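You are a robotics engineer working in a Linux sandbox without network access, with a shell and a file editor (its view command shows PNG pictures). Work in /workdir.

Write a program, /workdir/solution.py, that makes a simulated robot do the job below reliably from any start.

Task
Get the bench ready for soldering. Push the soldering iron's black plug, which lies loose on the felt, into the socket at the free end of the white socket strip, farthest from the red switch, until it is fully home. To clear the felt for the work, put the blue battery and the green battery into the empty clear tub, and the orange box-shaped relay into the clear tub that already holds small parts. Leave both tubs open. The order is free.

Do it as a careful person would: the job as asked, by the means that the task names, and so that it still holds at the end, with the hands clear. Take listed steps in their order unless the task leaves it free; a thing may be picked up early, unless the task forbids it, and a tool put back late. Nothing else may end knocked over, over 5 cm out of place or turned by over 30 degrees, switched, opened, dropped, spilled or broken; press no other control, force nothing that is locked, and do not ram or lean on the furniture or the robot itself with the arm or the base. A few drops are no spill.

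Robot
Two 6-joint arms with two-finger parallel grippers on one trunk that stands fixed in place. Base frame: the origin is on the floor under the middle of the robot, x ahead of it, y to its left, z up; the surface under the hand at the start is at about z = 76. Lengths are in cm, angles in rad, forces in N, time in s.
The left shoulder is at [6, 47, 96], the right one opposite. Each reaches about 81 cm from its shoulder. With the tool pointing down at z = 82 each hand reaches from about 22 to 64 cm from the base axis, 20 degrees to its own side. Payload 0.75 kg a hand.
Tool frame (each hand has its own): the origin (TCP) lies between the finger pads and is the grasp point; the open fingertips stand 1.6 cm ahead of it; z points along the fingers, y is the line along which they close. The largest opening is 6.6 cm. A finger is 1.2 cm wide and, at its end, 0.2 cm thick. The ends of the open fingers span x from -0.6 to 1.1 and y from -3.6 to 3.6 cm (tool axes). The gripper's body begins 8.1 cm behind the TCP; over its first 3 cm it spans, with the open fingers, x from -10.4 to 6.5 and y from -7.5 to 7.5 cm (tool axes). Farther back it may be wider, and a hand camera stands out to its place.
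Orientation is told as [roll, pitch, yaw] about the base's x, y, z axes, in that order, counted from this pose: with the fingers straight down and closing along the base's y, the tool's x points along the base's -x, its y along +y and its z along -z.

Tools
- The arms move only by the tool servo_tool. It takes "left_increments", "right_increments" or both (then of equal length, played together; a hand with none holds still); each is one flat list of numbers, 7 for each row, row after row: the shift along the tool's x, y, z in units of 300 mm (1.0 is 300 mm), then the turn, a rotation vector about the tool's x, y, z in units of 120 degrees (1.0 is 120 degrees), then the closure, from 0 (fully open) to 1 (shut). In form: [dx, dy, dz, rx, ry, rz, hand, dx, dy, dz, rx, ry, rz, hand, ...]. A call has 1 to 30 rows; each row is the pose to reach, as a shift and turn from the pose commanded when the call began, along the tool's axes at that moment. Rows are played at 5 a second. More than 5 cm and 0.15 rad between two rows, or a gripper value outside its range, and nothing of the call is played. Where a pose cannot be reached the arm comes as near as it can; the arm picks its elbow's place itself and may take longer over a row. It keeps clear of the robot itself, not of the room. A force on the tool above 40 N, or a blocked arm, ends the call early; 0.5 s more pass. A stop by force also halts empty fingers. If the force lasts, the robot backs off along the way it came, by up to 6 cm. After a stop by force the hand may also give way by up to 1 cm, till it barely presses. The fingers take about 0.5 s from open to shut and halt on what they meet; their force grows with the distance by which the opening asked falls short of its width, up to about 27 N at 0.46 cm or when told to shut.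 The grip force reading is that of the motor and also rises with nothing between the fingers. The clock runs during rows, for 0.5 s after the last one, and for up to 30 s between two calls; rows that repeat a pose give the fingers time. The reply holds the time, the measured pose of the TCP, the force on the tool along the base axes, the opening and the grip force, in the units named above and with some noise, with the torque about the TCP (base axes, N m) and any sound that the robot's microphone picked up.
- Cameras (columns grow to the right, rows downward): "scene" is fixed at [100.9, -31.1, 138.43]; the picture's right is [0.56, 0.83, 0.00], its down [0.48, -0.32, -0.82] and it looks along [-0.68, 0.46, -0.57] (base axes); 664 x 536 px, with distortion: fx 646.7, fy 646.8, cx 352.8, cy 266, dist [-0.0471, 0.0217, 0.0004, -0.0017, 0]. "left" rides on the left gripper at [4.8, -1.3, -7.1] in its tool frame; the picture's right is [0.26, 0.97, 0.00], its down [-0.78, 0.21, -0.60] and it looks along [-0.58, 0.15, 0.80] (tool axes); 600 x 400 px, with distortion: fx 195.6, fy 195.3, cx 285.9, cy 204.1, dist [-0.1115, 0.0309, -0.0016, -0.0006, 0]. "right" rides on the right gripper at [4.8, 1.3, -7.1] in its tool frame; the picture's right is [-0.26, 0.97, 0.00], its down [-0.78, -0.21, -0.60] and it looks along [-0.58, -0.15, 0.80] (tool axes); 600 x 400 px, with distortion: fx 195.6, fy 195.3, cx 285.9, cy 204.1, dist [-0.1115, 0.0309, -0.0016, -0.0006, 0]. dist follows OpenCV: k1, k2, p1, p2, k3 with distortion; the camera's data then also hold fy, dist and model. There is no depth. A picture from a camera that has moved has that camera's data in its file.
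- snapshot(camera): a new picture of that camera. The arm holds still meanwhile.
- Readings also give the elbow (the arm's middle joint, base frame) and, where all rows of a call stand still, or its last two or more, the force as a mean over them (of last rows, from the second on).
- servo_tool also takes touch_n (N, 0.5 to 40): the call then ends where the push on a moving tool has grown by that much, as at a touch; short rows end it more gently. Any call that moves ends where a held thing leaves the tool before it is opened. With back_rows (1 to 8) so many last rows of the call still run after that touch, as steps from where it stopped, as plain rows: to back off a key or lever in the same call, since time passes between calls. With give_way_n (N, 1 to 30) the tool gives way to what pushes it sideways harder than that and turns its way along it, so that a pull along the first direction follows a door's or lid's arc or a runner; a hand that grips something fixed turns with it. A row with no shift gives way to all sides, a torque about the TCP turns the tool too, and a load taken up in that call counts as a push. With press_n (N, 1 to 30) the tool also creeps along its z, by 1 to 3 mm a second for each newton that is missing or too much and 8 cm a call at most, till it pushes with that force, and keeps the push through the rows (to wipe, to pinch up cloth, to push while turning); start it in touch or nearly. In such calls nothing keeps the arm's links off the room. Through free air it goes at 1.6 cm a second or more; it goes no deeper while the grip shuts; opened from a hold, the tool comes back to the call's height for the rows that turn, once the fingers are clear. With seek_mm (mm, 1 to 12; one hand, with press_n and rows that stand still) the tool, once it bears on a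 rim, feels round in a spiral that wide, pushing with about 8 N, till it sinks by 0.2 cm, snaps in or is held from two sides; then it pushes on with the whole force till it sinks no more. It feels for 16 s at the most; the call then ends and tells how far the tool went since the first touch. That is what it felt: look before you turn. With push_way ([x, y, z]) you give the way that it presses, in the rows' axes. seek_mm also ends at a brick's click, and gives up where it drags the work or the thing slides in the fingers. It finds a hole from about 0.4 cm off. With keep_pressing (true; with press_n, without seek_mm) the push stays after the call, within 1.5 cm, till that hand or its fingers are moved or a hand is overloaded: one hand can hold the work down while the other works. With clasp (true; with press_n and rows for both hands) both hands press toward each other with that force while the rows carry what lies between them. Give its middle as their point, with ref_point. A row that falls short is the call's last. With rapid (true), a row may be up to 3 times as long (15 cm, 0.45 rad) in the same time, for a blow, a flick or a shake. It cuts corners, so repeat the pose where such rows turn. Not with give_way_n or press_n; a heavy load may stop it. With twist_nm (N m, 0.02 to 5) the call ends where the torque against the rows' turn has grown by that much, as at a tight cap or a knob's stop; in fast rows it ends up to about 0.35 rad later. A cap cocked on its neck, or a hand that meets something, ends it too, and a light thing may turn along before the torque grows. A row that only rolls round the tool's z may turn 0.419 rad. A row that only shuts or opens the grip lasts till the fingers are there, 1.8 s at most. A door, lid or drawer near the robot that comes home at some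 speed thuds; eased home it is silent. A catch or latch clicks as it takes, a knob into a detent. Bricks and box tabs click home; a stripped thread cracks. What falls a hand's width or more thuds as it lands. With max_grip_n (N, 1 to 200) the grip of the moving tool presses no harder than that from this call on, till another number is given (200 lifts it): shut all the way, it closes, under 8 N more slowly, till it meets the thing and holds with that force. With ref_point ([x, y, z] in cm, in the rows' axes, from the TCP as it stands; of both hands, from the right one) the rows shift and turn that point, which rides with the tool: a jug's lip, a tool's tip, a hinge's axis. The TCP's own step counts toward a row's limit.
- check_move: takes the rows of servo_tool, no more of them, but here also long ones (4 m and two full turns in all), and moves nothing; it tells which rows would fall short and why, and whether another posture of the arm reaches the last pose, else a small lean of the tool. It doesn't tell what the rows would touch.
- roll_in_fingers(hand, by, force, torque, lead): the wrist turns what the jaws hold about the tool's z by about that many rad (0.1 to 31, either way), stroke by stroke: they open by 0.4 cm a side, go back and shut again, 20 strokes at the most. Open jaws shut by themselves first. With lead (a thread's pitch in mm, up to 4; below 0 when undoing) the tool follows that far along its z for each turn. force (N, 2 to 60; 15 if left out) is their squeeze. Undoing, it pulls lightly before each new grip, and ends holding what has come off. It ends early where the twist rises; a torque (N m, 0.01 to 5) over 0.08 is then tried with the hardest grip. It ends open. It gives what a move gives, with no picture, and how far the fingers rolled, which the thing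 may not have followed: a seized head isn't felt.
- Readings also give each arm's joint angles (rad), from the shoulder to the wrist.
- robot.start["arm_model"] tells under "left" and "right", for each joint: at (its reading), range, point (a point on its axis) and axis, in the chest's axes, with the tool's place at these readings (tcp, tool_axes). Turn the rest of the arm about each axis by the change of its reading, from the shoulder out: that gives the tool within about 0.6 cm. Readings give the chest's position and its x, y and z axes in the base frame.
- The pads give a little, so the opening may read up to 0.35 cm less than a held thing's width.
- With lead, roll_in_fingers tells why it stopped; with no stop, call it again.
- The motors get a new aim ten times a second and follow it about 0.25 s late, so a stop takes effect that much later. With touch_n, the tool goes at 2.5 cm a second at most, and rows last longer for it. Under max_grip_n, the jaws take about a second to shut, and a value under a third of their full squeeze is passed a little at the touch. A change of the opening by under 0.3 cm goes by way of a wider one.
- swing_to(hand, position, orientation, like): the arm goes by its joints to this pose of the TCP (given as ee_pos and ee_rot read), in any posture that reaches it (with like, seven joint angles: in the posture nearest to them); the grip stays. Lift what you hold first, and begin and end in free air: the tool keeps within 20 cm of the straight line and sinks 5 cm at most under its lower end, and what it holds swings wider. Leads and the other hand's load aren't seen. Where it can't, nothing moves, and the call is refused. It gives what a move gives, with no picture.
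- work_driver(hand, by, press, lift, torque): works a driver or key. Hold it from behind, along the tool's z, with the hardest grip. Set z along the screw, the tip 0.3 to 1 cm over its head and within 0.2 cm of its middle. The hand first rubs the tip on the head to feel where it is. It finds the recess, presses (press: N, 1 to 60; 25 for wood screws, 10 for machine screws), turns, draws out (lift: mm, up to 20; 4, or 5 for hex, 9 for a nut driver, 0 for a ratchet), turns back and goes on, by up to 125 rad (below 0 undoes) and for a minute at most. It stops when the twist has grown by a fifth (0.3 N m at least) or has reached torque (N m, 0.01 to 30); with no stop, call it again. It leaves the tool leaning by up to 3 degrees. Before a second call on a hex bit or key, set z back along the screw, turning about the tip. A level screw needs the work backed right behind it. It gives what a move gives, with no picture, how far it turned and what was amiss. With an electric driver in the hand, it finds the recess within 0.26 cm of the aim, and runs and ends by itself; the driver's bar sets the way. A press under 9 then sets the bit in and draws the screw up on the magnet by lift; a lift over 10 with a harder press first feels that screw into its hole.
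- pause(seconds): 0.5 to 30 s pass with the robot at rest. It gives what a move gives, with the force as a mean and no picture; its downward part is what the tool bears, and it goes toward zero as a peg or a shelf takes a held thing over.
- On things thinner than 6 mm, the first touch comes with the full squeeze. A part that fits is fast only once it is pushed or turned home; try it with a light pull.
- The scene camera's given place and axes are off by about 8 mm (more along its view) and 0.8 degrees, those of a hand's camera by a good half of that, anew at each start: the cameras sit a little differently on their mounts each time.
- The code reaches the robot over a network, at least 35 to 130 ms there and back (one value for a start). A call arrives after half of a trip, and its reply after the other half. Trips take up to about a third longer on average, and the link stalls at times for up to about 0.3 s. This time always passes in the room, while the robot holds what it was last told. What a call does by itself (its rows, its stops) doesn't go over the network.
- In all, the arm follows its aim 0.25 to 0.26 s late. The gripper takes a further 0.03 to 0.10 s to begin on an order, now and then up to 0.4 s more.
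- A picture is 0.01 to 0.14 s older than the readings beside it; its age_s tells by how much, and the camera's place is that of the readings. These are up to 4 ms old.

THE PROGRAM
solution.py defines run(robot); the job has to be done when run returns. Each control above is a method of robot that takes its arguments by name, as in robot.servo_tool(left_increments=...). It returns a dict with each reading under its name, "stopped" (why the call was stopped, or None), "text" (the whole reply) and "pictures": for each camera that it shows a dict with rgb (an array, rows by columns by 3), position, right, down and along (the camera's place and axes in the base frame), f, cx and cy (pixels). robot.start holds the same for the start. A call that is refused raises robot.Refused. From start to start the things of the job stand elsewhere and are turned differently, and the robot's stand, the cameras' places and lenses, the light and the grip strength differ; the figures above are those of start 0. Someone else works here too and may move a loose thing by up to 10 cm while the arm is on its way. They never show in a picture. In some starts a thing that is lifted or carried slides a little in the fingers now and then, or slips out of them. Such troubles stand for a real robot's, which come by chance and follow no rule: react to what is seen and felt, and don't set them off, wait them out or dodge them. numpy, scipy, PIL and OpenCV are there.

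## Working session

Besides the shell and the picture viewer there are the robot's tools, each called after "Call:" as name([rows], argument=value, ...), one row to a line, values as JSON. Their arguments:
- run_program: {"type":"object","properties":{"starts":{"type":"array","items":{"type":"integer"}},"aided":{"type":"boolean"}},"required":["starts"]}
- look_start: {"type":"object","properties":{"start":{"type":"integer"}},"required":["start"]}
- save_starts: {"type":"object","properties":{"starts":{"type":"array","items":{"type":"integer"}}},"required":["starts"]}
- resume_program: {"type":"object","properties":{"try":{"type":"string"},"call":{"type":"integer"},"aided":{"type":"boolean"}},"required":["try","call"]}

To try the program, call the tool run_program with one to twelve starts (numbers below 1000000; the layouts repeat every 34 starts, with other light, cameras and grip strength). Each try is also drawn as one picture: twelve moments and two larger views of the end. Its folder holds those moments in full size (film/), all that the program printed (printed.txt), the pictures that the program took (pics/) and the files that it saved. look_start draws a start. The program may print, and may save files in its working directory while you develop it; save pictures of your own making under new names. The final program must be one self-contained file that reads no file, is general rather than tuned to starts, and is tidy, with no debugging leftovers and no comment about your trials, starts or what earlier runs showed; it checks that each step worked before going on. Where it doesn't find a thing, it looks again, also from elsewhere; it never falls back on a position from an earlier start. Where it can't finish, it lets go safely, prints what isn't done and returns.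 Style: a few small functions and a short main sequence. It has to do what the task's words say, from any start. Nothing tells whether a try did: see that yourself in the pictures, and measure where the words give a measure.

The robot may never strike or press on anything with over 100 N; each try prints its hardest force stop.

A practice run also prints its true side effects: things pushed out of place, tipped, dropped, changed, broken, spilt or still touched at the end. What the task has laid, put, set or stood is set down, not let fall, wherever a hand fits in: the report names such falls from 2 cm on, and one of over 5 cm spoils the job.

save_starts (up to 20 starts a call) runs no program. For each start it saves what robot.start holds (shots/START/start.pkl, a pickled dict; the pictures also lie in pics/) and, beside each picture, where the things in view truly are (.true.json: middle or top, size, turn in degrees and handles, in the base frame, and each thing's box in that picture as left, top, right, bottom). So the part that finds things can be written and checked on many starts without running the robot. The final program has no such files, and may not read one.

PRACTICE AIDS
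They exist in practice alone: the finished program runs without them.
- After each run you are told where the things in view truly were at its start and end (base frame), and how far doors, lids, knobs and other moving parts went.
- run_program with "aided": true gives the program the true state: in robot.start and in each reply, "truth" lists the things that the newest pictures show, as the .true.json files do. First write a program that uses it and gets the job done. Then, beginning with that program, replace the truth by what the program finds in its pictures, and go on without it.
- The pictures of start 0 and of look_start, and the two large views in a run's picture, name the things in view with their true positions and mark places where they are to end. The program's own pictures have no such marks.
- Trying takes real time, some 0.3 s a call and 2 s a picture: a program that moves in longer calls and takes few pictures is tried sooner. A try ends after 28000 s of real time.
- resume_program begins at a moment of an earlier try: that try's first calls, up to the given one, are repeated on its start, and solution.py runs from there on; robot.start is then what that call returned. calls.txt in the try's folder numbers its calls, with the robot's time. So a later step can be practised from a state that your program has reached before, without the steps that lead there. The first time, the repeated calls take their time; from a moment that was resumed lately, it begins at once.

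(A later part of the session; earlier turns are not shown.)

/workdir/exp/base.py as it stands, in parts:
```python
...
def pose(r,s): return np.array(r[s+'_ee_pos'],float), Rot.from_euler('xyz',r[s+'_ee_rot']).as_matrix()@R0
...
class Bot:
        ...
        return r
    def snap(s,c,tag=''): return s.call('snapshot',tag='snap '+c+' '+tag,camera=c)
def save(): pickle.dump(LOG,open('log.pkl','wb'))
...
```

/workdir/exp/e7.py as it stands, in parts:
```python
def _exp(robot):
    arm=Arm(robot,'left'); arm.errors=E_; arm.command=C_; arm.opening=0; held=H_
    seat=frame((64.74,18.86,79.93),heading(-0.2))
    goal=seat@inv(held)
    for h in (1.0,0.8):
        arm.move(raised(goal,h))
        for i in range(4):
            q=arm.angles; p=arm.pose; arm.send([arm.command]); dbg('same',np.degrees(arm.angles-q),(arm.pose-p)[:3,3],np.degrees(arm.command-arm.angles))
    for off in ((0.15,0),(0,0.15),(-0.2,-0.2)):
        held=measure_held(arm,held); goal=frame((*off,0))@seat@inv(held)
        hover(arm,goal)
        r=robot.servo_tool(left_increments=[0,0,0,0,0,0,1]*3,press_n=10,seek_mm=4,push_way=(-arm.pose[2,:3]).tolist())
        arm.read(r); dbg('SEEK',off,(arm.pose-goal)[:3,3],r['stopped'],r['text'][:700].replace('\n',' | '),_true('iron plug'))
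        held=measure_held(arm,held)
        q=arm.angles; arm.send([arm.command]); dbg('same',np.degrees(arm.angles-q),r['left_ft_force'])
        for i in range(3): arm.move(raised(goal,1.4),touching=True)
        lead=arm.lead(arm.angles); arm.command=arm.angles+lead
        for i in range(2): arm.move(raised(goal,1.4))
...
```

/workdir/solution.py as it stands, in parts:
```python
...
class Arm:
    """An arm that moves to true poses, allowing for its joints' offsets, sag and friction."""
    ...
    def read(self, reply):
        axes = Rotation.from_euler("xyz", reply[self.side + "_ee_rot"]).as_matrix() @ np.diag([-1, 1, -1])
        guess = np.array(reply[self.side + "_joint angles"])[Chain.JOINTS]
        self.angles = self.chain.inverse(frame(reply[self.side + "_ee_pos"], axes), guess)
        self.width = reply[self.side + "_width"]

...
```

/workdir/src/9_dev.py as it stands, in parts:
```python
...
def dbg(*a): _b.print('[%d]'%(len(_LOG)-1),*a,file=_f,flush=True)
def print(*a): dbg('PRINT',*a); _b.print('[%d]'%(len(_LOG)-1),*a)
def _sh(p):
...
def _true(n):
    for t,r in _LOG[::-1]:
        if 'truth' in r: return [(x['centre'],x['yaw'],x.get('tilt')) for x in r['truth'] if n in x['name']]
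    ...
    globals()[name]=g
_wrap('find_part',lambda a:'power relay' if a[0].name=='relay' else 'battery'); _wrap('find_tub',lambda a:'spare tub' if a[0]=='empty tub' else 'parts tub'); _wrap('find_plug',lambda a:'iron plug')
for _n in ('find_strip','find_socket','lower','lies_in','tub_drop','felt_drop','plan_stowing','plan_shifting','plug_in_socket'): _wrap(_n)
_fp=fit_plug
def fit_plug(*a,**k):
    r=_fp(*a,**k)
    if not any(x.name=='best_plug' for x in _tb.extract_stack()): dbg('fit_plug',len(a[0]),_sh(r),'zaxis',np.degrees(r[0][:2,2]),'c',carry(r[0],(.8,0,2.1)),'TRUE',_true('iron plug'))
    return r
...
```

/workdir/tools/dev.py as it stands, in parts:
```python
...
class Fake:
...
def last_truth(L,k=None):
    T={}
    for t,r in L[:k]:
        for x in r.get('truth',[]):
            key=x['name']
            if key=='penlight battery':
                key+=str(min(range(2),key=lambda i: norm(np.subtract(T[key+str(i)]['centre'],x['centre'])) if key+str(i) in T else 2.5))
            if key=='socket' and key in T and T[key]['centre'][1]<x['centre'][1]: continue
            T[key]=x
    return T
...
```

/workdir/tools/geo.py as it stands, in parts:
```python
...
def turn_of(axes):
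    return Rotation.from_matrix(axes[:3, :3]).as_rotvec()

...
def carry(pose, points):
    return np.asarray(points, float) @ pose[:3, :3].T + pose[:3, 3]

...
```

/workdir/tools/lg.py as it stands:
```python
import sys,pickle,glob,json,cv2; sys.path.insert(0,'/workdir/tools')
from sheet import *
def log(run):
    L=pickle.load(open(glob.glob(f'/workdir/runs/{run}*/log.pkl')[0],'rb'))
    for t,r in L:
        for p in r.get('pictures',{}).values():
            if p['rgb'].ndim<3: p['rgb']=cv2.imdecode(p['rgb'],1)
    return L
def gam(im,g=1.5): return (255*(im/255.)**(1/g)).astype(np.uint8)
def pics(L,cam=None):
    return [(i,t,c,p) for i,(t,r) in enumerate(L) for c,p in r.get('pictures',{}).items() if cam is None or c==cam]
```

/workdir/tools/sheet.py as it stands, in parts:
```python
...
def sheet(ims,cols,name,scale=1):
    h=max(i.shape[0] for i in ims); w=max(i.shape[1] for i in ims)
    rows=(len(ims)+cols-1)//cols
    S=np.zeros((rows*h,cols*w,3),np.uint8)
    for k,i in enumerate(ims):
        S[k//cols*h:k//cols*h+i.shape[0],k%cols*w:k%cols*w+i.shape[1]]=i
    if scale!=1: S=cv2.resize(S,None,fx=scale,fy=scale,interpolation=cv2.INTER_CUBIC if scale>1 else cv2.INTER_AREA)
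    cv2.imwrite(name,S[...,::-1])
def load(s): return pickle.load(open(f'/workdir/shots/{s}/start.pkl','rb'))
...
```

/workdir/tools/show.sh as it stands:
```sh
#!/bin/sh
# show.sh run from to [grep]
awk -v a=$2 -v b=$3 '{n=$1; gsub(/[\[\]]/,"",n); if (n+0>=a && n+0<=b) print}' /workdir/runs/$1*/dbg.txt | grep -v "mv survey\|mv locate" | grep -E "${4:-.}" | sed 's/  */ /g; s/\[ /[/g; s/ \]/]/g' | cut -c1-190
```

View /workdir/view/a.png

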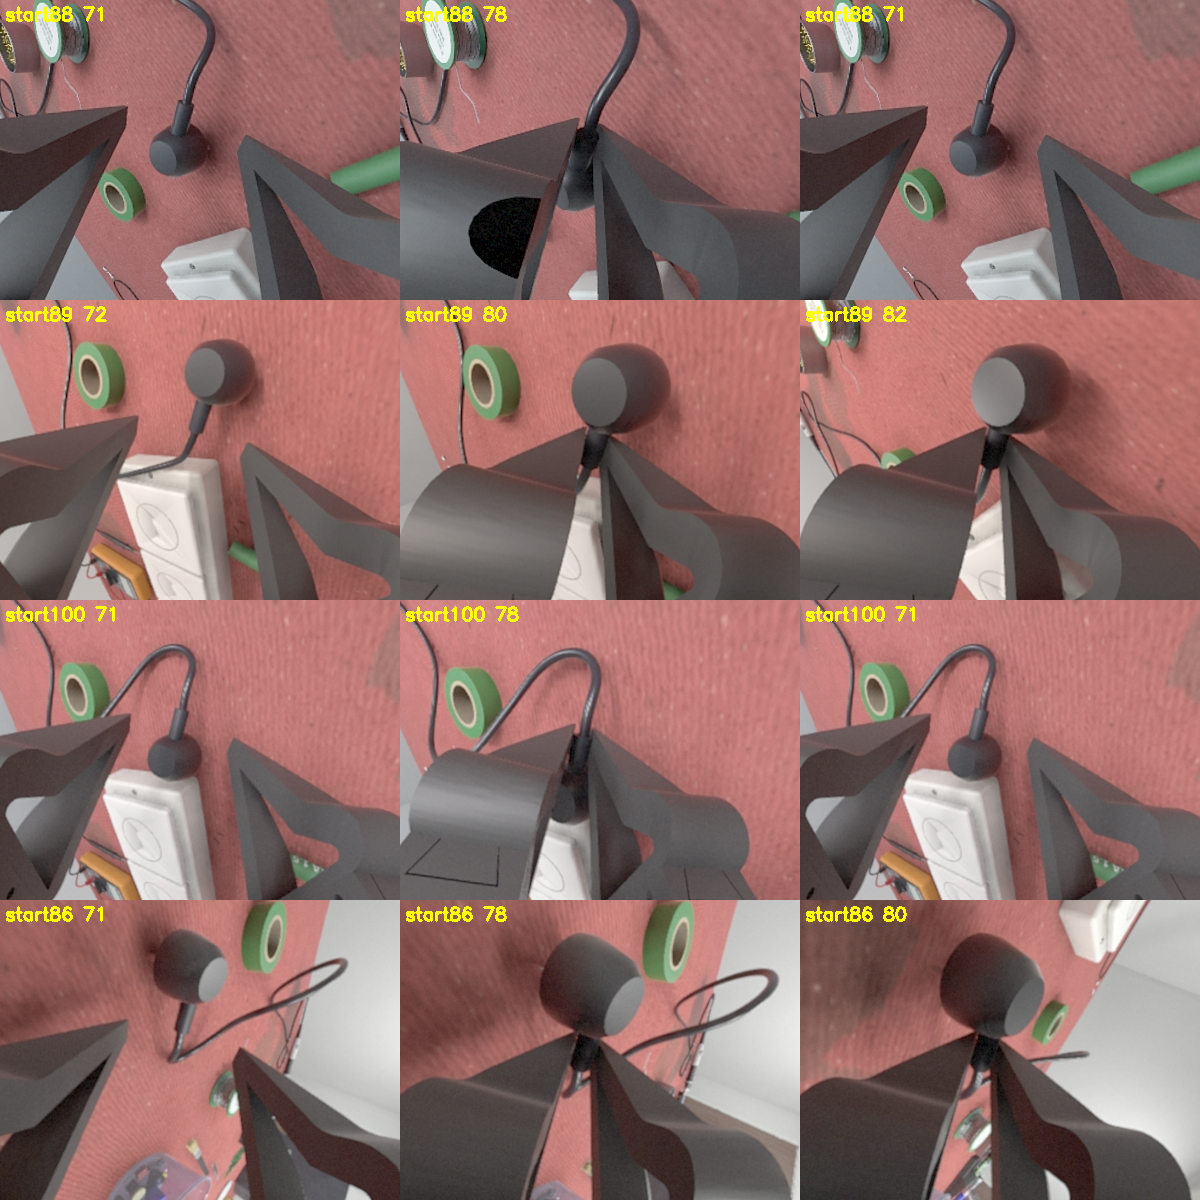

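```bash
cd /workdir && python - <<'E'
exec(open('/workdir/tools/dev.py').read())
L=log('018_start89'); a=Arm(Fake(L[0][1]),'left'); print(np.degrees(a.chain.limits).round().T)
E
tools/show.sh 018_start89 76 156 "fit_plug|PRINT|plan_|find_plug|mv (shift|insert |pick_plug)" | sed 's/zaxis.*c \[/c [/' | cut -c1-150 | awk 'NR<8||NR>24'
```

```text
[[-175. -104.    2. -175. -105. -175.]
 [ 175.   70.  178.  175.  126.  175.]]
[76] mv pick_plug [58.32 10.1 80.46] err [-0.06 0.01 0.01] [-0.1 0. -0.] F [-19.1, 12.7, 4.3] w 3.0
[77] mv pick_plug [58.84 9.82 79.65] err [-0.07 0.02 0.07] [-0.1 0. -0.] F [-18.5, 14.0, 4.3] w 3.0
[79] mv shift [58.86 9.81 80.74] err [0.1 0.07 0.08] [-0.1 -0.1 -0.1] F [-2.8, 1.6, -9.7] w 0.85
[80] fit_plug 1 [57.7 7.17 77.16] y60.4 t2.1 0.82 c [58.16 7.82 79.26] TRUE [([58.6, 8.3, 79.2], 152.0, 2)]
[80] fit_plug 1 [57.7 7.17 77.16] y69.0 t2.1 0.83 c [58.05 7.87 79.26] TRUE [([58.6, 8.3, 79.2], 152.0, 2)]
[80] fit_plug 1 [57.7 7.17 77.16] y51.8 t2.1 0.84 c [58.26 7.75 79.26] TRUE [([58.6, 8.3, 79.2], 152.0, 2)]
[80] fit_plug 1 [57.7 7.17 77.16] y60.4 t2.1 0.82 c [58.16 7.82 79.26] TRUE [([58.6, 8.3, 79.2], 152.0, 2)]
[80] fit_plug 1 [57.7 7.17 77.16] y60.4 t2.1 0.82 c [58.16 7.82 79.26] TRUE [([58.6, 8.3, 79.2], 152.0, 2)]
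[80] fit_plug 1 [57.7 7.17 77.16] y69.1 t2.1 0.83 c [58.05 7.87 79.26] TRUE [([58.6, 8.3, 79.2], 152.0, 2)]
[80] fit_plug 1 [57.7 7.17 77.16] y51.8 t2.2 0.83 c [58.26 7.75 79.26] TRUE [([58.6, 8.3, 79.2], 152.0, 2)]
[80] fit_plug 1 [57.7 7.17 77.16] y60.4 t2.1 0.82 c [58.16 7.82 79.26] TRUE [([58.6, 8.3, 79.2], 152.0, 2)]
[80] fit_plug 1 [57.7 7.17 77.16] y69.0 t2.1 0.83 c [58.05 7.87 79.26] TRUE [([58.6, 8.3, 79.2], 152.0, 2)]
[80] fit_plug 1 [57.7 7.17 77.16] y51.8 t2.1 0.84 c [58.26 7.75 79.26] TRUE [([58.6, 8.3, 79.2], 152.0, 2)]
[81] mv shift [57.68 11.22 80.82] err [-0.08 0.23 -0.4] [0.6 0.2 0.] F [-20.8, 8.8, 4.1] w 0.85
[82] fit_plug 1 [54.83 10.29 76.81] y10.6 t3.2 0.61 c [55.65 10.32 78.91] TRUE [([56.0, 10.8, 78.9], 111.0, 3)]
[82] fit_plug 1 [54.83 10.29 76.81] y19.9 t3.2 0.62 c [55.62 10.45 78.91] TRUE [([56.0, 10.8, 78.9], 111.0, 3)]
[82] fit_plug 1 [54.83 10.28 76.81] y1.6 t3.1 0.62 c [55.67 10.19 78.89] TRUE [([56.0, 10.8, 78.9], 111.0, 3)]
[82] fit_plug 1 [54.83 10.29 76.82] y10.6 t3.2 0.6 c [55.65 10.33 78.91] TRUE [([56.0, 10.8, 78.9], 111.0, 3)]
[82] fit_plug 1 [54.83 10.28 76.8] y19.9 t3.1 0.61 c [55.62 10.44 78.9] TRUE [([56.0, 10.8, 78.9], 111.0, 3)]
[82] fit_plug 1 [54.27 11.66 78.06] y0.9 t15.3 0.23 c [55.19 11.13 80.04] TRUE [([56.0, 10.8, 78.9], 111.0, 3)]
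[82] fit_plug 1 [54.83 10.28 76.81] y10.6 t3.1 0.62 c [55.65 10.32 78.9] TRUE [([56.0, 10.8, 78.9], 111.0, 3)]
[82] fit_plug 1 [54.83 10.29 76.81] y20.0 t3.2 0.62 c [55.62 10.45 78.91] TRUE [([56.0, 10.8, 78.9], 111.0, 3)]
[82] fit_plug 1 [54.83 10.28 76.81] y1.6 t3.1 0.62 c [55.67 10.19 78.89] TRUE [([56.0, 10.8, 78.9], 111.0, 3)]
[82] fit_plug 1 [54.83 10.28 76.81] y10.7 t3.1 0.62 c [55.65 10.32 78.9] TRUE [([56.0, 10.8, 78.9], 111.0, 3)]
[82] fit_plug 1 [54.87 10.27 76.79] y19.9 t2.9 0.61 c [55.64 10.43 78.9] TRUE [([56.0, 10.8, 78.9], 111.0, 3)]
[82] fit_plug 1 [54.8 10.24 76.81] y1.6 t2.9 0.59 c [55.67 10.18 78.89] TRUE [([56.0, 10.8, 78.9], 111.0, 3)]
[82] fit_plug 1 [54.83 10.29 76.82] y10.6 t3.2 0.61 c [55.65 10.33 78.91] TRUE [([56.0, 10.8, 78.9], 111.0, 3)]
[82] fit_plug 1 [54.99 10.25 76.79] y19.7 t3.0 0.62 c [55.7 10.42 78.92] TRUE [([56.0, 10.8, 78.9], 111.0, 3)]
[82] fit_plug 1 [54.79 10.23 76.81] y1.5 t3.0 0.55 c [55.67 10.18 78.88] TRUE [([56.0, 10.8, 78.9], 111.0, 3)]
[82] fit_plug 1 [54.83 10.29 76.81] y10.6 t3.1 0.61 c [55.65 10.32 78.91] TRUE [([56.0, 10.8, 78.9], 111.0, 3)]
[82] fit_plug 1 [54.88 10.27 76.8] y19.8 t2.9 0.61 c [55.64 10.43 78.9] TRUE [([56.0, 10.8, 78.9], 111.0, 3)]
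[82] fit_plug 1 [54.83 10.26 76.8] y1.6 t2.9 0.63 c [55.67 10.18 78.88] TRUE [([56.0, 10.8, 78.9], 111.0, 3)]
[82] fit_plug 1 [54.83 10.29 76.82] y10.6 t3.2 0.61 c [55.65 10.32 78.91] TRUE [([56.0, 10.8, 78.9], 111.0, 3)]
[82] fit_plug 1 [54.83 10.29 76.81] y19.9 t3.2 0.61 c [55.62 10.45 78.91] TRUE [([56.0, 10.8, 78.9], 111.0, 3)]
[82] fit_plug 1 [54.83 10.28 76.81] y1.6 t3.1 0.64 c [55.67 10.19 78.9] TRUE [([56.0, 10.8, 78.9], 111.0, 3)]
[82] fit_plug 1 [54.83 10.28 76.81] y10.6 t3.1 0.62 c [55.65 10.32 78.91] TRUE [([56.0, 10.8, 78.9], 111.0, 3)]
[82] fit_plug 1 [54.83 10.29 76.81] y19.9 t3.2 0.62 c [55.62 10.45 78.91] TRUE [([56.0, 10.8, 78.9], 111.0, 3)]
[82] fit_plug 1 [54.72 10.43 76.89] y1.4 t5.1 0.52 c [55.59 10.28 78.95] TRUE [([56.0, 10.8, 78.9], 111.0, 3)]
[82] fit_plug 1 [54.83 10.28 76.81] y10.6 t3.1 0.62 c [55.65 10.32 78.9] TRUE [([56.0, 10.8, 78.9], 111.0, 3)]
[82] fit_plug 1 [54.83 10.28 76.8] y19.9 t3.2 0.61 c [55.62 10.45 78.9] TRUE [([56.0, 10.8, 78.9], 111.0, 3)]
[82] fit_plug 1 [54.83 10.28 76.81] y1.6 t3.0 0.62 c [55.67 10.19 78.89] TRUE [([56.0, 10.8, 78.9], 111.0, 3)]
[83] mv shift [57.43 11.64 80.59] err [0.08 0.07 0.05] [0.2 -0. -0.4] F [20.7, -8.7, -8.8] w 0.85
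[84] mv shift/lower [57.43 11.64 80.29] err [0.05 -0.01 0.21] [-0. -0.3 0.2] F [4.9, -0.3, 4.2] w 0.85
[85] mv shift/lower [57.43 11.64 79.94] err [-0.05 -0.09 0.09] [-0.2 0.1 0.2] F [-15.5, 6.1, 5.5] w 0.85
[86] mv shift/lower [57.43 11.64 79.59] err [-0. -0.03 0.07] [-0.1 0.2 0.1] F [-12.5, 6.9, 6.3] w 0.85
[87] mv shift/lower [57.43 11.64 79.39] err [0.07 -0.06 0.23] [-0.6 0.3 0.6] F [-5.9, 4.5, 7.0] w 0.84
[102] find_plug [55.56 8.71 76.09] y48.5 t8.1 TRUE [([56.6, 9.5, 78.3], 140.0, 8)]
[102] plan_plugging inf None None
[102] plan_shifting 3.55 left grip w0.9 az-90 lean36 [52.91 11.2 76.] y23.5 t0.0 
[104] mv pick_plug [54.78 12.75 86.07] err [0.02 -0.19 0.38] [-0.3 -0.4 -0.1] F [18.9, -14.1, -3.0] w 5.4
[105] mv pick_plug [54.78 12.75 86.07] err [0.06 -0.06 0.07] [-0.3 -0.3 0.3] F [3.4, -3.3, 6.6] w 5.4
[106] fit_plug 1 [55.56 8.66 76.06] y48.3 t7.6 0.7 c [56.23 9.02 78.17] TRUE [([56.6, 9.5, 78.3], 140.0, 8)]
[106] fit_plug 3 [55.56 8.68 76.07] y48.4 t7.8 0.76 c [56.23 9.03 78.18] TRUE [([56.6, 9.5, 78.3], 140.0, 8)]
[107] mv pick_plug [56.15 11.77 82.95] err [0.08 -0.14 0.03] [-0.1 0.2 -0.2] F [-15.8, 10.3, 3.1] w 5.4
[108] fit_plug 1 [55.51 8.66 76.12] y48.3 t7.7 0.74 c [56.19 9.01 78.23] TRUE [([56.6, 9.5, 78.3], 140.0, 8)]
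[108] fit_plug 4 [55.54 8.66 76.07] y48.3 t7.7 0.75 c [56.21 9.02 78.19] TRUE [([56.6, 9.5, 78.3], 140.0, 8)]
[110] mv pick_plug [56.53 11.48 82.07] err [-0.03 -0.05 -0.] [-0.1 0.2 -0.1] F [-17.6, 10.4, 3.0] w 3.0
[111] mv pick_plug [57.1 11.04 80.75] err [-0.07 -0.12 -0.08] [-0. 0.2 0.1] F [-16.7, 11.9, 4.5] w 3.0
[112] mv pick_plug [57.48 10.75 79.88] err [0.02 -0.02 -0.11] [0. 0.1 -0.1] F [-17.4, 11.5, 3.9] w 3.0
[114] mv shift [57.57 10.7 80.81] err [0.02 0.07 0.09] [0.1 0. -0.1] F [18.0, -13.8, -7.0] w 0.74
[115] fit_plug 1 [55.57 8.73 77.29] y48.2 t6.7 0.82 c [56.21 9.11 79.41] TRUE [([56.6, 9.6, 79.4], 140.0, 7)]
[115] fit_plug 1 [55.57 8.73 77.3] y56.5 t6.7 0.81 c [56.12 9.18 79.43] TRUE [([56.6, 9.6, 79.4], 140.0, 7)]
[115] fit_plug 1 [55.57 8.72 77.3] y39.8 t6.6 0.81 c [56.29 9.02 79.4] TRUE [([56.6, 9.6, 79.4], 140.0, 7)]
[115] fit_plug 1 [55.57 8.73 77.29] y48.2 t6.7 0.82 c [56.21 9.11 79.41] TRUE [([56.6, 9.6, 79.4], 140.0, 7)]
[115] fit_plug 1 [55.57 8.73 77.3] y56.5 t6.7 0.82 c [56.12 9.18 79.43] TRUE [([56.6, 9.6, 79.4], 140.0, 7)]
[115] fit_plug 1 [55.5 8.8 77.35] y39.8 t7.9 0.82 c [56.25 9.05 79.45] TRUE [([56.6, 9.6, 79.4], 140.0, 7)]
[115] fit_plug 1 [55.57 8.73 77.29] y48.2 t6.7 0.81 c [56.21 9.11 79.41] TRUE [([56.6, 9.6, 79.4], 140.0, 7)]
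[115] fit_plug 1 [55.57 8.73 77.3] y56.5 t6.7 0.81 c [56.12 9.18 79.43] TRUE [([56.6, 9.6, 79.4], 140.0, 7)]
[115] fit_plug 1 [55.57 8.72 77.3] y39.8 t6.6 0.81 c [56.29 9.02 79.4] TRUE [([56.6, 9.6, 79.4], 140.0, 7)]
[115] fit_plug 1 [55.57 8.73 77.29] y48.2 t6.7 0.82 c [56.21 9.11 79.41] TRUE [([56.6, 9.6, 79.4], 140.0, 7)]
[115] fit_plug 1 [55.57 8.73 77.29] y56.4 t6.7 0.82 c [56.12 9.18 79.43] TRUE [([56.6, 9.6, 79.4], 140.0, 7)]
[115] fit_plug 1 [55.57 8.72 77.3] y39.9 t6.5 0.81 c [56.29 9.02 79.4] TRUE [([56.6, 9.6, 79.4], 140.0, 7)]
[115] fit_plug 1 [55.57 8.73 77.29] y48.2 t6.7 0.82 c [56.21 9.11 79.41] TRUE [([56.6, 9.6, 79.4], 140.0, 7)]
[115] fit_plug 1 [55.6 8.74 77.29] y56.4 t6.7 0.82 c [56.14 9.18 79.43] TRUE [([56.6, 9.6, 79.4], 140.0, 7)]
[115] fit_plug 1 [54.62 8.24 78.16] y43.3 t26.7 0.32 c [55.97 9.19 79.69] TRUE [([56.6, 9.6, 79.4], 140.0, 7)]
[115] fit_plug 1 [55.57 8.73 77.29] y48.2 t6.7 0.81 c [56.21 9.11 79.41] TRUE [([56.6, 9.6, 79.4], 140.0, 7)]
[115] fit_plug 1 [55.57 8.73 77.29] y56.4 t6.6 0.81 c [56.12 9.17 79.42] TRUE [([56.6, 9.6, 79.4], 140.0, 7)]
[115] fit_plug 1 [55.57 8.72 77.3] y39.8 t6.6 0.81 c [56.29 9.02 79.4] TRUE [([56.6, 9.6, 79.4], 140.0, 7)]
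[115] fit_plug 1 [55.57 8.73 77.29] y48.2 t6.7 0.82 c [56.21 9.11 79.41] TRUE [([56.6, 9.6, 79.4], 140.0, 7)]
[115] fit_plug 1 [55.57 8.73 77.29] y56.5 t6.7 0.81 c [56.12 9.18 79.43] TRUE [([56.6, 9.6, 79.4], 140.0, 7)]
[115] fit_plug 1 [55.57 8.73 77.3] y39.9 t6.7 0.8 c [56.29 9.02 79.4] TRUE [([56.6, 9.6, 79.4], 140.0, 7)]
[115] fit_plug 1 [55.57 8.73 77.29] y48.2 t6.7 0.82 c [56.21 9.11 79.41] TRUE [([56.6, 9.6, 79.4], 140.0, 7)]
[115] fit_plug 1 [55.57 8.73 77.3] y56.5 t6.7 0.82 c [56.12 9.18 79.43] TRUE [([56.6, 9.6, 79.4], 140.0, 7)]
[115] fit_plug 1 [55.57 8.73 77.3] y39.9 t6.6 0.81 c [56.29 9.02 79.41] TRUE [([56.6, 9.6, 79.4], 140.0, 7)]
[115] fit_plug 1 [55.57 8.73 77.29] y48.2 t6.7 0.81 c [56.21 9.11 79.41] TRUE [([56.6, 9.6, 79.4], 140.0, 7)]
[115] fit_plug 1 [55.57 8.73 77.29] y56.5 t6.7 0.81 c [56.12 9.18 79.43] TRUE [([56.6, 9.6, 79.4], 140.0, 7)]
[115] fit_plug 1 [55.57 8.73 77.3] y39.9 t6.6 0.79 c [56.29 9.02 79.4] TRUE [([56.6, 9.6, 79.4], 140.0, 7)]
[116] mv shift [55.77 12.21 80.9] err [-0.21 0.19 -0.14] [0.5 0.2 0.2] F [-17.3, 6.7, 3.7] w 0.73
[117] fit_plug 1 [52.69 11.45 77.28] y23.7 t1.2 0.83 c [53.43 11.73 79.39] TRUE [([53.8, 12.0, 79.3], 107.0, 1)]
[117] fit_plug 1 [52.69 11.45 77.28] y31.9 t1.2 0.81 c [53.38 11.83 79.38] TRUE [([53.8, 12.0, 79.3], 107.0, 1)]
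[117] fit_plug 1 [52.69 11.45 77.28] y15.4 t1.2 0.84 c [53.47 11.62 79.39] TRUE [([53.8, 12.0, 79.3], 107.0, 1)]
[117] fit_plug 1 [52.69 11.45 77.28] y23.7 t1.2 0.83 c [53.43 11.73 79.39] TRUE [([53.8, 12.0, 79.3], 107.0, 1)]
[117] fit_plug 1 [52.69 11.45 77.28] y31.9 t1.2 0.81 c [53.38 11.83 79.39] TRUE [([53.8, 12.0, 79.3], 107.0, 1)]
[117] fit_plug 1 [52.69 11.45 77.28] y15.5 t1.2 0.84 c [53.47 11.62 79.39] TRUE [([53.8, 12.0, 79.3], 107.0, 1)]
[117] fit_plug 1 [52.69 11.45 77.28] y23.7 t1.2 0.82 c [53.43 11.73 79.39] TRUE [([53.8, 12.0, 79.3], 107.0, 1)]
[117] fit_plug 1 [52.69 11.45 77.28] y31.9 t1.2 0.81 c [53.38 11.83 79.38] TRUE [([53.8, 12.0, 79.3], 107.0, 1)]
[117] fit_plug 1 [52.69 11.45 77.28] y15.4 t1.2 0.84 c [53.47 11.62 79.38] TRUE [([53.8, 12.0, 79.3], 107.0, 1)]
[117] fit_plug 1 [52.69 11.45 77.28] y23.7 t1.2 0.84 c [53.43 11.73 79.39] TRUE [([53.8, 12.0, 79.3], 107.0, 1)]
[117] fit_plug 1 [52.69 11.44 77.28] y31.9 t1.2 0.81 c [53.38 11.83 79.38] TRUE [([53.8, 12.0, 79.3], 107.0, 1)]
[117] fit_plug 1 [52.69 11.45 77.28] y15.5 t1.2 0.84 c [53.47 11.62 79.39] TRUE [([53.8, 12.0, 79.3], 107.0, 1)]
[117] fit_plug 1 [52.69 11.45 77.28] y23.7 t1.1 0.82 c [53.43 11.73 79.39] TRUE [([53.8, 12.0, 79.3], 107.0, 1)]
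[117] fit_plug 1 [52.72 11.46 77.28] y32.0 t1.3 0.82 c [53.39 11.83 79.39] TRUE [([53.8, 12.0, 79.3], 107.0, 1)]
[117] fit_plug 1 [52.69 11.45 77.28] y15.5 t1.1 0.83 c [53.47 11.62 79.38] TRUE [([53.8, 12.0, 79.3], 107.0, 1)]
[117] fit_plug 1 [52.69 11.45 77.28] y23.7 t1.2 0.83 c [53.43 11.73 79.39] TRUE [([53.8, 12.0, 79.3], 107.0, 1)]
[117] fit_plug 1 [52.69 11.44 77.28] y31.9 t1.2 0.81 c [53.38 11.83 79.38] TRUE [([53.8, 12.0, 79.3], 107.0, 1)]
[117] fit_plug 1 [52.68 11.44 77.28] y15.4 t1.0 0.81 c [53.47 11.62 79.38] TRUE [([53.8, 12.0, 79.3], 107.0, 1)]
[117] fit_plug 1 [52.69 11.45 77.28] y23.7 t1.2 0.82 c [53.43 11.73 79.39] TRUE [([53.8, 12.0, 79.3], 107.0, 1)]
[117] fit_plug 1 [52.69 11.45 77.28] y31.9 t1.2 0.81 c [53.38 11.83 79.38] TRUE [([53.8, 12.0, 79.3], 107.0, 1)]
[117] fit_plug 1 [52.69 11.45 77.28] y15.4 t1.2 0.84 c [53.47 11.62 79.39] TRUE [([53.8, 12.0, 79.3], 107.0, 1)]
[117] fit_plug 1 [52.69 11.45 77.28] y23.7 t1.2 0.84 c [53.43 11.73 79.39] TRUE [([53.8, 12.0, 79.3], 107.0, 1)]
[117] fit_plug 1 [52.69 11.45 77.28] y31.9 t1.2 0.82 c [53.38 11.83 79.39] TRUE [([53.8, 12.0, 79.3], 107.0, 1)]
[117] fit_plug 1 [52.69 11.45 77.28] y15.4 t1.2 0.84 c [53.47 11.62 79.39] TRUE [([53.8, 12.0, 79.3], 107.0, 1)]
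[117] fit_plug 1 [52.69 11.45 77.28] y23.7 t1.2 0.82 c [53.43 11.73 79.39] TRUE [([53.8, 12.0, 79.3], 107.0, 1)]
[117] fit_plug 1 [52.69 11.45 77.28] y31.9 t1.2 0.82 c [53.38 11.83 79.39] TRUE [([53.8, 12.0, 79.3], 107.0, 1)]
[117] fit_plug 1 [52.69 11.45 77.28] y15.4 t1.2 0.83 c [53.47 11.62 79.39] TRUE [([53.8, 12.0, 79.3], 107.0, 1)]
[118] mv shift [55.61 12.61 80.46] err [0.08 -0.05 -0.06] [0. -0.3 0.1] F [19.9, -10.0, -8.6] w 0.73
[119] mv shift/lower [55.61 12.61 80.05] err [0.01 0.05 -0.05] [-0.2 0.1 0.1] F [-1.3, -0.7, 4.6] w 0.73
[120] mv shift/lower [55.61 12.61 79.7] err [0. 0.08 -0.09] [0.3 0.2 -0.1] F [-15.5, 8.3, 6.5] w 0.73
[121] mv shift/lower [55.61 12.61 79.35] err [0.11 -0.02 0.16] [0.2 -0.2 -0.] F [2.7, -0.6, 5.8] w 0.73
[122] mv shift/lower [55.61 12.61 79.26] err [0.12 -0.03 0.24] [0.1 -0.3 0.] F [-1.3, 2.5, 7.4] w 0.73
[137] find_plug [53.08 11.02 76.13] y38.5 t7.3 TRUE [([54.1, 11.6, 78.2], 130.0, 8)]
[137] plan_plugging 0.86 grip w3.4 az-24 lean36 [64.72 18.58 80.01] y-0.3 t0.0
[139] mv pick_plug [49.39 8.9 86.] err [-0.03 -0.11 0.08] [-0.1 -0.1 -0.1] F [-13.5, 20.1, 2.0] w 5.4
[140] mv pick_plug [49.39 8.9 84.88] err [0.02 -0.11 0.19] [-0.5 -0.5 0.] F [3.0, -4.2, 5.2] w 5.4
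[141] mv pick_plug [49.39 8.9 84.88] err [-0.04 0.02 -0.08] [0.1 0.1 -0.2] F [-10.4, 14.0, 1.2] w 5.4
[142] fit_plug 1 [53.03 11.03 76.12] y38.1 t7.7 0.73 c [53.76 11.27 78.23] TRUE [([54.1, 11.6, 78.2], 130.0, 8)]
[142] fit_plug 3 [53.06 11.04 76.14] y38.4 t7.6 0.8 c [53.77 11.27 78.26] TRUE [([54.1, 11.6, 78.2], 130.0, 8)]
[143] mv pick_plug [51.3 9.76 82.07] err [-0.2 0.1 -0.14] [0. 0.1 0.4] F [-14.6, 16.7, 4.3] w 5.4
[144] fit_plug 1 [53.01 11.09 76.13] y38.4 t8.2 0.81 c [53.76 11.31 78.24] TRUE [([54.1, 11.6, 78.2], 130.0, 8)]
[144] fit_plug 4 [53.04 11.07 76.15] y38.2 t8.0 0.79 c [53.76 11.28 78.27] TRUE [([54.1, 11.6, 78.2], 130.0, 8)]
[146] mv pick_plug [51.83 10.01 81.28] err [-0.08 -0.03 -0.11] [-0.2 0.2 -0.3] F [-13.3, 15.9, 3.0] w 5.4
[147] mv pick_plug [52.64 10.4 80.07] err [0.23 -0.12 -0.05] [-0.1 0.1 -0.3] F [-16.7, 19.2, 4.2] w 5.4
[148] mv pick_plug [53.17 10.65 79.27] err [0.14 -0.05 0.08] [-0.3 -0.1 -0.2] F [-1.2, -0.3, 3.9] w 5.4
[149] mv pick_plug [53.17 10.65 79.27] err [0.09 0.1 -0.01] [0.1 -0.2 0.] F [4.4, -3.3, 2.9] w 5.4
[151] fit_plug 1 [52.9 11.34 76.21] y38.2 t9.6 0.95 c [53.66 11.51 78.32] TRUE [([54.0, 11.9, 78.3], 129.0, 10)]
[152] mv insert [53.17 10.87 86.] err [-0.31 -0.03 -0.15] [-0. 0.5 -0.1] F [-1.7, 1.5, -9.0] w 3.42
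[153] PRINT plug: the left arm was stopped: stopped in row 8 (left hand): the held thing left the tool; the commanded pose is now the measured one
```

```bash
cd /workdir && tools/show.sh 018_start86 76 118 "fit_plug|PRINT|plan_|find_plug|mv (shift|insert |pick_plug)" | sed 's/zaxis.*c \[/c [/' | cut -c1-150 | grep -v "fit_plug [345]" | tail -22; tools/show.sh 018_start86 190 198 "mv|PRINT" | cut -c1-150
```

```text
[80] fit_plug 1 [50.95 6.75 76.68] y-87.3 t3.2 0.76 c [51.1 5.9 78.75] TRUE [([51.0, 6.1, 79.0], 14.0, 3)]
[80] fit_plug 1 [50.96 6.75 76.7] y-98.5 t2.7 0.73 c [50.93 5.91 78.79] TRUE [([51.0, 6.1, 79.0], 14.0, 3)]
[80] fit_plug 1 [50.96 6.74 76.71] y-75.9 t2.6 0.72 c [51.24 5.92 78.78] TRUE [([51.0, 6.1, 79.0], 14.0, 3)]
[81] mv shift [51.49 3.76 80.77] err [-0.36 0.42 -0.06] [0.2 0.2 -0.1] F [-15.0, 26.4, 5.7] w 0.84
[82] mv shift/lower [51.49 3.76 80.36] err [-0.3 0.37 0.04] [0. 0.3 -0.] F [-15.4, 25.0, 6.4] w 0.84
[83] mv shift/lower [51.49 3.76 80.01] err [-0.37 0.52 -0.26] [-0.3 0.1 0.1] F [3.0, -8.0, 3.6] w 0.84
[84] mv shift/lower [51.49 3.76 79.66] err [-0.35 0.51 0.01] [0.2 0.3 -0.3] F [-15.2, 25.5, 5.1] w 0.84
[85] mv shift/lower [51.49 3.76 79.57] err [-0.33 0.51 0.1] [0. 0.2 -0.2] F [-13.0, 22.1, 6.3] w 0.84
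[100] find_plug [51.43 7.56 76.26] y-91.2 t20.6 TRUE [([51.9, 6.7, 78.2], 2.0, 21)]
[100] plan_plugging 3.82 grip w3.4 az12 lean45 [65.1 19. 80.08] y0.1 t0.0
[102] mv pick_plug [53.24 11.37 86.] err [-0.02 0.07 -0.02] [-0.1 -0.1 -0.] F [-22.3, 9.7, 1.2] w 5.4
[103] mv pick_plug [53.24 11.37 84.76] err [-0. -0.07 -0.03] [-0.1 0. -0.] F [-1.5, 1.9, 4.1] w 5.4
[104] mv pick_plug [53.24 11.37 84.76] err [0.03 0.07 -0.04] [0.2 -0.1 -0.1] F [24.9, -11.8, -5.3] w 5.4
[105] fit_plug 1 [51.4 7.64 76.36] y-92.0 t20.9 0.89 c [52.07 6.57 78.21] TRUE [([51.9, 6.7, 78.2], 2.0, 21)]
[106] mv pick_plug [52.82 9.27 82.06] err [0.03 0.04 0.05] [-0.3 -0.2 0.2] F [-19.9, 12.1, 3.7] w 5.4
[107] fit_plug 1 [51.35 7.69 76.39] y-91.8 t21.5 0.89 c [52.04 6.62 78.24] TRUE [([51.9, 6.7, 78.2], 2.0, 21)]
[109] mv pick_plug [52.71 8.68 81.27] err [0.12 -0.02 -0.02] [-0. -0.1 0.2] F [-21.2, 14.3, 3.4] w 5.4
[110] mv pick_plug [52.55 7.79 80.08] err [0.01 -0. 0.12] [0.2 0.1 -0.1] F [-21.2, 13.4, 5.4] w 5.4
[111] mv pick_plug [52.44 7.2 79.28] err [0.01 0.06 -0.01] [0.2 -0.3 0.2] F [-21.3, 13.6, 5.4] w 5.4
[113] fit_plug 1 [51.6 7.57 76.37] y-91.4 t19.8 0.95 c [52.23 6.48 78.23] TRUE [([52.1, 6.6, 78.2], 1.0, 19)]
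[114] mv insert [52.57 7.1 86.] err [0.01 -0.11 0.37] [-0.1 -0.2 -0.5] F [-4.1, 3.2, -8.1] w 0.0
[115] PRINT plug: the left arm was stopped: stopped in row 1 (left hand): the held thing left the tool; the commanded pose is now the measured one
[191] mv push_home [64.79 19.15 87.3] err [-0.15 -0.04 -0.16] [0.2 0.3 -0.1] F [-9.3, 3.0, 2.6] w 0.0
[192] mv push_home/hover [64.79 19.15 85.72] err [-0.01 0.02 0.15] [-0.2 0. 0.] F [3.7, -3.1, 5.3] w 0.0
[193] mv push_home/hover [64.79 19.15 85.42] err [-0.03 -0.04 0.11] [-0.2 0. 0.1] F [6.5, -2.0, 4.9] w 0.0
[194] mv push_home/hover [64.79 19.15 85.22] err [-0.01 0. 0.02] [-0.1 0.1 0.1] F [3.1, -2.1, 4.9] w 0.0
[195] mv push_home/hover [64.79 19.15 85.12] err [0.04 0.05 -0.02] [0.1 -0.3 -0.6] F [4.6, -2.9, 5.5] w 0.0
[196] mv push_home [64.79 19.15 84.3] err [0.18 0.08 0.62] [-0.1 -0.8 -0.1] F [2.3, 0.0, 8.0] w 0.0
[197] PRINT plug: the left arm was stopped: stopped in row 10 (left hand): the force on the tool passed its limit at 40 N (the readings are from after
[198] mv clear_hand [64.99 19.1 86.] err [0.02 0.07 0.49] [0.1 -0.1 0.3] F [-2.3, 0.8, -8.5] w 0.0
```

```bash
cd /workdir && python - <<'E'
s=open('src/9_dev.py').read()
s=s.replace("if not any(x.name=='best_plug' for x in _tb.extract_stack())","_FIT[:]=[r[1],_FIT[1]+1,max(r[1],_FIT[2])]\n    if not any(x.name in('best_plug','measure_held') for x in _tb.extract_stack()) and len(a[0])>1")
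s=s.replace("_fp=fit_plug\n","""_fp=fit_plug; _FIT=[0,0,0]; _mh=measure_held
def measure_held(arm):
    _FIT[1:]=0,0; h0=arm.held
    try: return _mh(arm)
    finally: p=arm.pose@arm.held; dbg('held',_sh(p),'slid',carry(arm.held,(0,0,2.3))-carry(h0,(0,0,2.3)),np.degrees(turn_of(arm.held@inv(h0))).round(0),'share %.2f/%d'%(_FIT[2],_FIT[1]),'c',carry(p,(.8,0,2.1)),'TRUE',_true('iron plug'))
""")
open('src/9_dev.py','w').write(s)
E
cat > /tmp/a.py <<'E'
import sys,glob,pickle,numpy as np
for f in sorted(glob.glob('/workdir/runs/01[3-9]*/log.pkl')):
    L=pickle.load(open(f,'rb'))
    for k,(t,r) in enumerate(L):
        if t.endswith('pick_plug/grip') and 2.9<r.get('left_width',0)<3.8 and r['left_grip_force']>5:
            S=[x for _,x in L[k:k+9] if 'left_width' in x]
            T=[y for _,x in L[k:k+9] for y in x.get('truth',[]) if 'iron plug' in y['name']]
            print(f.split('/')[-2],k,'tilt',T[0].get('tilt',0) if T else None,'w',[x['left_width'] for x in S][:6],'g',[round(x['left_grip_force']) for x in S][:4])
E
python /tmp/a.py
```

```text
013_start71 208 tilt 1 w [3.4, 3.4, 3.4, 3.4, 3.4, 3.4] g [33, 33, 33, 33]
013_start73 211 tilt 2 w [3.4, 3.4, 3.4, 3.4, 3.4, 3.4] g [34, 33, 33, 33]
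013_start73 335 tilt 2 w [3.4, 3.4, 3.43, 3.43, 3.43, 3.43] g [33, 33, 34, 33]
014_start70 213 tilt 0 w [3.43, 3.43, 3.43, 3.43, 3.43, 3.43] g [20, 20, 20, 20]
014_start70 351 tilt 10 w [3.43, 3.43, 3.43, 3.43, 3.43, 3.43] g [20, 20, 20, 20]
014_start71 211 tilt 1 w [3.4, 3.4, 3.4, 3.4, 3.4, 3.4] g [32, 33, 33, 33]
014_start73 213 tilt 1 w [3.43, 3.43, 3.43, 3.43, 3.43, 3.43] g [33, 33, 33, 33]
014_start74 384 tilt 1 w [3.43, 3.43, 3.43, 3.43, 3.43, 3.43] g [30, 30, 30, 30]
016_start70 74 tilt 1 w [3.46, 3.46, 3.46, 3.46, 3.46, 3.46] g [20, 20, 20, 20]
016_start71 74 tilt 1 w [3.4, 0.0, 0.0] g [33, 26, 26]
016_start73 74 tilt 1 w [3.4, 3.4, 3.4, 3.4, 3.4, 3.4] g [33, 32, 33, 33]
016_start74 75 tilt 1 w [3.43, 3.43, 3.43, 3.43, 3.43, 3.43] g [30, 30, 30, 30]
017_start69 212 tilt 2 w [3.43, 3.43, 3.43, 3.43, 3.43, 3.43] g [33, 33, 33, 33]
017_start75 200 tilt 1 w [3.43, 3.43, 3.43, 3.43, 3.43, 3.43] g [24, 24, 24, 24]
017_start76 308 tilt 1 w [3.42, 3.42, 3.42, 3.42, 3.42, 3.42] g [20, 20, 20, 20]
018_start100 198 tilt 11 w [3.42, 3.42, 3.38, 3.38, 3.38, 3.38] g [33, 33, 32, 32]
018_start72 114 tilt 3 w [3.42, 3.42, 3.42, 3.42, 3.42, 3.42] g [28, 28, 28, 27]
018_start79 114 tilt 1 w [3.42, 3.42, 3.19, 3.19, 3.19, 3.19] g [33, 33, 33, 33]
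018_start86 112 tilt 19 w [3.34, 0.0, 0.0, 6.57, 6.57, 6.57] g [33, 23, 22, 0]
018_start86 152 tilt 13 w [3.38, 3.38, 3.38, 3.38, 3.38, 3.38] g [33, 33, 33, 33]
018_start89 150 tilt 10 w [3.42, 3.42, 0.0, 6.58, 6.58, 6.58] g [25, 25, 20, 0]
```

```bash
cd /workdir && cat > /tmp/a.py <<'E'
exec(open('/workdir/tools/dev.py').read())
for f in sorted(glob.glob('/workdir/runs/01[3-9]*/log.pkl')):
    L=pickle.load(open(f,'rb')); A={}
    for h in ('left','right'):
        A[h]=Arm(Fake(L[0][1]),h); A[h].errors=L[0][1].get('errors_'+h,np.zeros(15))
    out=[]; cur=None; last=[]
    for k,(t,r) in enumerate(L[1:],1):
        if 'left_ee_pos' in r:
            for h in A: A[h].read(r)
        T=[y for y in r.get('truth',[]) if any(n in y['name'] for n in('iron plug','power relay','penlight'))]
        if t.startswith('servo') and t.endswith(('pick_plug/grip','pick_part/grip')):
            h=list(r['args'])[0].split('_')[0]
            if r['args'][h+'_increments'][6]==1 and last:
                y=min(last,key=lambda y:norm(np.array(y['centre'])-A[h].pose[:3,3])); cur=(h,y['name'],carry(inv(A[h].pose),y['centre']),r['time_s'],k); out.append('\n   %s@%d:'%(y['name'][-5:],k))
        elif cur and t.startswith('snapshot'):
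            h,n,c0,t0,_=cur; c=[carry(inv(A[h].pose),y['centre']) for y in T if y['name']==n]
            if A[h].width>0.5 and A[h].width<3.6 and c:
                c=min(c,key=norm); d=A[h].pose[:3,:3]@(c-c0)
                if r['time_s']-t0<25 and A[h].pose[2,3]>80: out.append('%.0fs dz%.1f'%(r['time_s']-t0,d[2]))
            if A[h].width>3.6 or A[h].width<.5: cur=None
        if t.startswith('snapshot') and T: last=T
    print(f.split('/')[-2],' '.join(out).replace('\n','|').replace('   ',''))
E
python /tmp/a.py | cut -c1-260
```

```text
Traceback (most recent call last):
  File "/tmp/a.py", line 19, in <module>
    if r['time_s']-t0<25 and A[h].pose[2,3]>80: out.append('%.0fs dz%.1f'%(r['time_s']-t0,d[2]))
       ~^^^^^^^^^^
KeyError: 'time_s'
```

```bash
cd /workdir && sed -i "s/if r\['time_s'\]-t0<25 and/if tt-t0<25 and/; s/(r\['time_s'\]-t0,d\[2\])/(tt-t0,d[2])/; s/        if 'left_ee_pos' in r:/        if 'time_s' in r: tt=r['time_s']\n        if 'left_ee_pos' in r:/" /tmp/a.py; python /tmp/a.py | cut -c1-260
```

```text
013_start71 |relay@69: 5s dz0.0 |ttery@112: 5s dz-0.0 |ttery@160: 6s dz-0.1 | plug@208: 7s dz0.1
013_start73 |relay@70: 5s dz-0.1 |ttery@114: 5s dz-0.1 |ttery@162: 8s dz0.0 | plug@211: 8s dz-0.0 16s dz-0.1 | plug@335: 8s dz-0.0 20s dz-0.0
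014_start70 |relay@69: 6s dz-0.1 |ttery@112: 5s dz0.0 |ttery@162: 6s dz-0.1 | plug@213: 7s dz-0.0 17s dz0.0 | plug@351: 7s dz0.1
014_start71 |relay@69: 5s dz-0.0 |ttery@113: 5s dz0.1 |ttery@161: 6s dz-0.1 | plug@211: 8s dz0.1 18s dz0.1
014_start73 |relay@69: 5s dz-0.1 |ttery@114: 5s dz-0.0 |ttery@164: 9s dz-0.0 | plug@213: 6s dz-0.0 15s dz-0.0 25s dz0.0
014_start74 |relay@69: 5s dz0.1 |ttery@116: 5s dz0.2 |ttery@164: 9s dz-0.1 12s dz-0.1 14s dz-0.1 20s dz-0.1 22s dz-0.1 |ttery@218: 9s dz-0.1 12s dz-0.1 14s dz-0.0 20s dz-0.1 22s dz-0.0 |ttery@272: 9s dz-0.1 12s dz-0.1 14s dz0.0 20s dz-0.0 22s dz-0.1 25s dz-0.0Traceback (most recent call last):
  File "/tmp/a.py", line 5, in <module>
    A[h]=Arm(Fake(L[0][1]),h); A[h].errors=L[0][1].get('errors_'+h,np.zeros(15))
         ~~~^^^^^^^^^^^^^^^^^
  File "/workdir/src/1_base.py", line 142, in __init__
    picture = robot.start["pictures"][side]
              ~~~~~~~~~~~~~~~~~~~~~~~^^^^^^
KeyError: 'right'
```

```bash
cd /workdir && sed -i "s#01\[3-9\]\*#01[4-9]*#; s/    L=pickle.load(open(f,'rb')); A={}/    if '015' in f or '014_start7' in f and '74' not in f: continue\n    L=pickle.load(open(f,'rb')); A={}/" /tmp/a.py; python /tmp/a.py | cut -c1-230 | tail -n +2; tools/show.sh 018_start79 113 125 "mv|PRINT" | cut -c1-120 | head -5
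```

```text
016_start70 | plug@74: 7s dz0.1 15s dz0.1 18s dz-0.0
016_start71 | plug@74:
016_start73 | plug@74: 6s dz-0.1 13s dz-0.1 16s dz-0.0 23s dz-0.0
016_start74 | plug@75: 8s dz0.1 20s dz0.2 24s dz0.1
017_start69 |relay@69: 6s dz0.1 |ttery@114: 7s dz0.0 |ttery@163: 9s dz-0.1 | plug@212: 7s dz0.1
017_start72 |relay@69: 6s dz-0.2 |ttery@114: 7s dz-0.1 |ttery@162: 11s dz-0.2
017_start75 |relay@69: 5s dz-0.0 |ttery@113: 7s dz-0.3 | plug@200: 8s dz0.1
017_start76 |relay@69: 6s dz-0.1 |ttery@112: 6s dz0.2 |ttery@160: |ttery@185: |ttery@210: 10s dz-0.0 | plug@274: | plug@308: 8s dz0.1
018_start100 | plug@76: | plug@115: | plug@162: 2s dz-0.0 5s dz0.1 | plug@198: 9s dz0.1
018_start72 | plug@77: 1s dz0.0 4s dz0.1 | plug@114: 8s dz-0.1 16s dz-0.0
018_start79 | plug@77: | plug@114: 8s dz-1.2 20s dz-1.1
018_start86 | plug@76: 5s dz0.0 | plug@112: | plug@152: 9s dz-0.0 22s dz-0.1
018_start88 | plug@76: 2s dz-0.4 | plug@111: 2s dz-0.0 | plug@148: 1s dz-0.0 | plug@186: 1s dz0.0 | plug@223: 1s dz-0.0 | plug@260: 1s dz0.1 | plug@298: 2s dz-0.1 | plug@335: 2s dz-0.0 | plug@371: 1s dz0.0 | plug@408: 1s dz-0.0 | 
018_start89 | plug@78: 1s dz0.0 5s dz0.1 | plug@113: 1s dz-0.0 4s dz-0.0 | plug@150:
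[113] mv pick_plug [45.07 2. 79.16] err [0.06 -0.02 0.13] [0. 0.1 -0.1] F [-10.4, 18.2, 5.2] w 5.4
[116] mv insert [45.24 1.91 86.] err [0.17 0.07 -0.41] [0.1 0.1 0.] F [-1.5, 3.7, -8.7] w 3.42
[117] mv insert [64.68 13.67 86.] err [0.1 0.06 -0.01] [0. 0.1 0.1] F [-18.1, 11.5, 1.7] w 3.19
[118] mv insert [64.68 13.67 85.21] err [0.12 -0.09 0.11] [-0.2 0.1 -0.1] F [-2.5, 1.4, 4.8] w 3.19
[119] mv insert [64.59 13.72 84.61] err [0.17 -0.13 0.19] [-0.4 -0.1 -0.1] F [5.1, -2.0, 5.1] w 3.19
```

```bash
cd /workdir && tools/show.sh 018_start89 153 300 "best_plug|find_plug|in_socket |plan_" | sed 's/zaxis//' | cut -c1-130 | head -16; cat > /tmp/a.py <<'E'
exec(open('/workdir/tools/dev.py').read())
L=log('018_start89'); ims=[lab(gam(p['rgb'],1.6)[0:300,120:520].copy(),str(i)) for i,t,c,p in pics(L) if 153<i<166 or 288<i<299][:6]
sheet(ims,3,'/workdir/view/a.png',1)
E
python /tmp/a.py
```

```text
[155] mv plug_in_socket [61.32 20.24 88.79] err [0.18 -0.02 0.93] [-0.2 -0.9 0.1] F [-26.1, 10.0, -2.4] w 6.58
[157] mv plug_in_socket [62.26 19.78 89.01] err [0.07 0.1 0.62] [0.1 -0.4 -0.2] F [-20.6, 10.5, -0.9] w 6.58
[159] mv plug_in_socket [61.32 20.22 88.79] err [0.07 -0.17 0.42] [-0. -0.6 0.1] F [-23.2, 14.1, -2.3] w 6.58
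[160] best_plug [64.29 18.66 80.2] y177.9 t8.5 0.13  [6.57 -5.36] TRUE [([65.8, 18.7, 81.4], 118.0, 33)]
[160] plug_in_socket None 
[164] find_plug None TRUE [([65.8, 18.7, 81.4], 118.0, 33)]
[170] best_plug [69.96 5.04 75.68] y164.1 t23.1 0.07  [-18.87 12.16] TRUE [([65.8, 18.7, 81.4], 118.0, 33)]
[170] best_plug [61.72 22.76 76.38] y-87.6 t86.2 0.1  [-54.97 -15.71] TRUE [([65.8, 18.7, 81.4], 118.0, 33)]
[170] best_plug [63.43 20.73 84.16] y-160.1 t81.4 0.31  [11.86 -55.4] TRUE [([65.8, 18.7, 81.4], 118.0, 33)]
[170] find_plug None TRUE [([65.8, 18.7, 81.4], 118.0, 33)]
[176] find_plug None TRUE [([65.8, 18.7, 81.4], 118.0, 33)]
[178] mv plug_in_socket [61.32 20.24 88.79] err [-0.09 0.04 -0.06] [-0.2 -0.2 0.1] F [-26.2, 9.1, -2.0] w 6.58
[180] mv plug_in_socket [62.26 19.78 89.01] err [-0.07 -0.07 -0.2] [-0.3 0.4 -0.3] F [-25.9, 12.6, -1.9] w 6.58
[182] mv plug_in_socket [61.32 20.22 88.79] err [0.05 -0.05 -0.05] [-0.1 0.1 0.2] F [-24.2, 15.9, -2.6] w 6.58
[183] best_plug [64.48 18.73 80.04] y175.1 t11.5 0.17  [6.75 -9.2] TRUE [([65.8, 18.7, 81.4], 118.0, 33)]
[183] plug_in_socket None 
```

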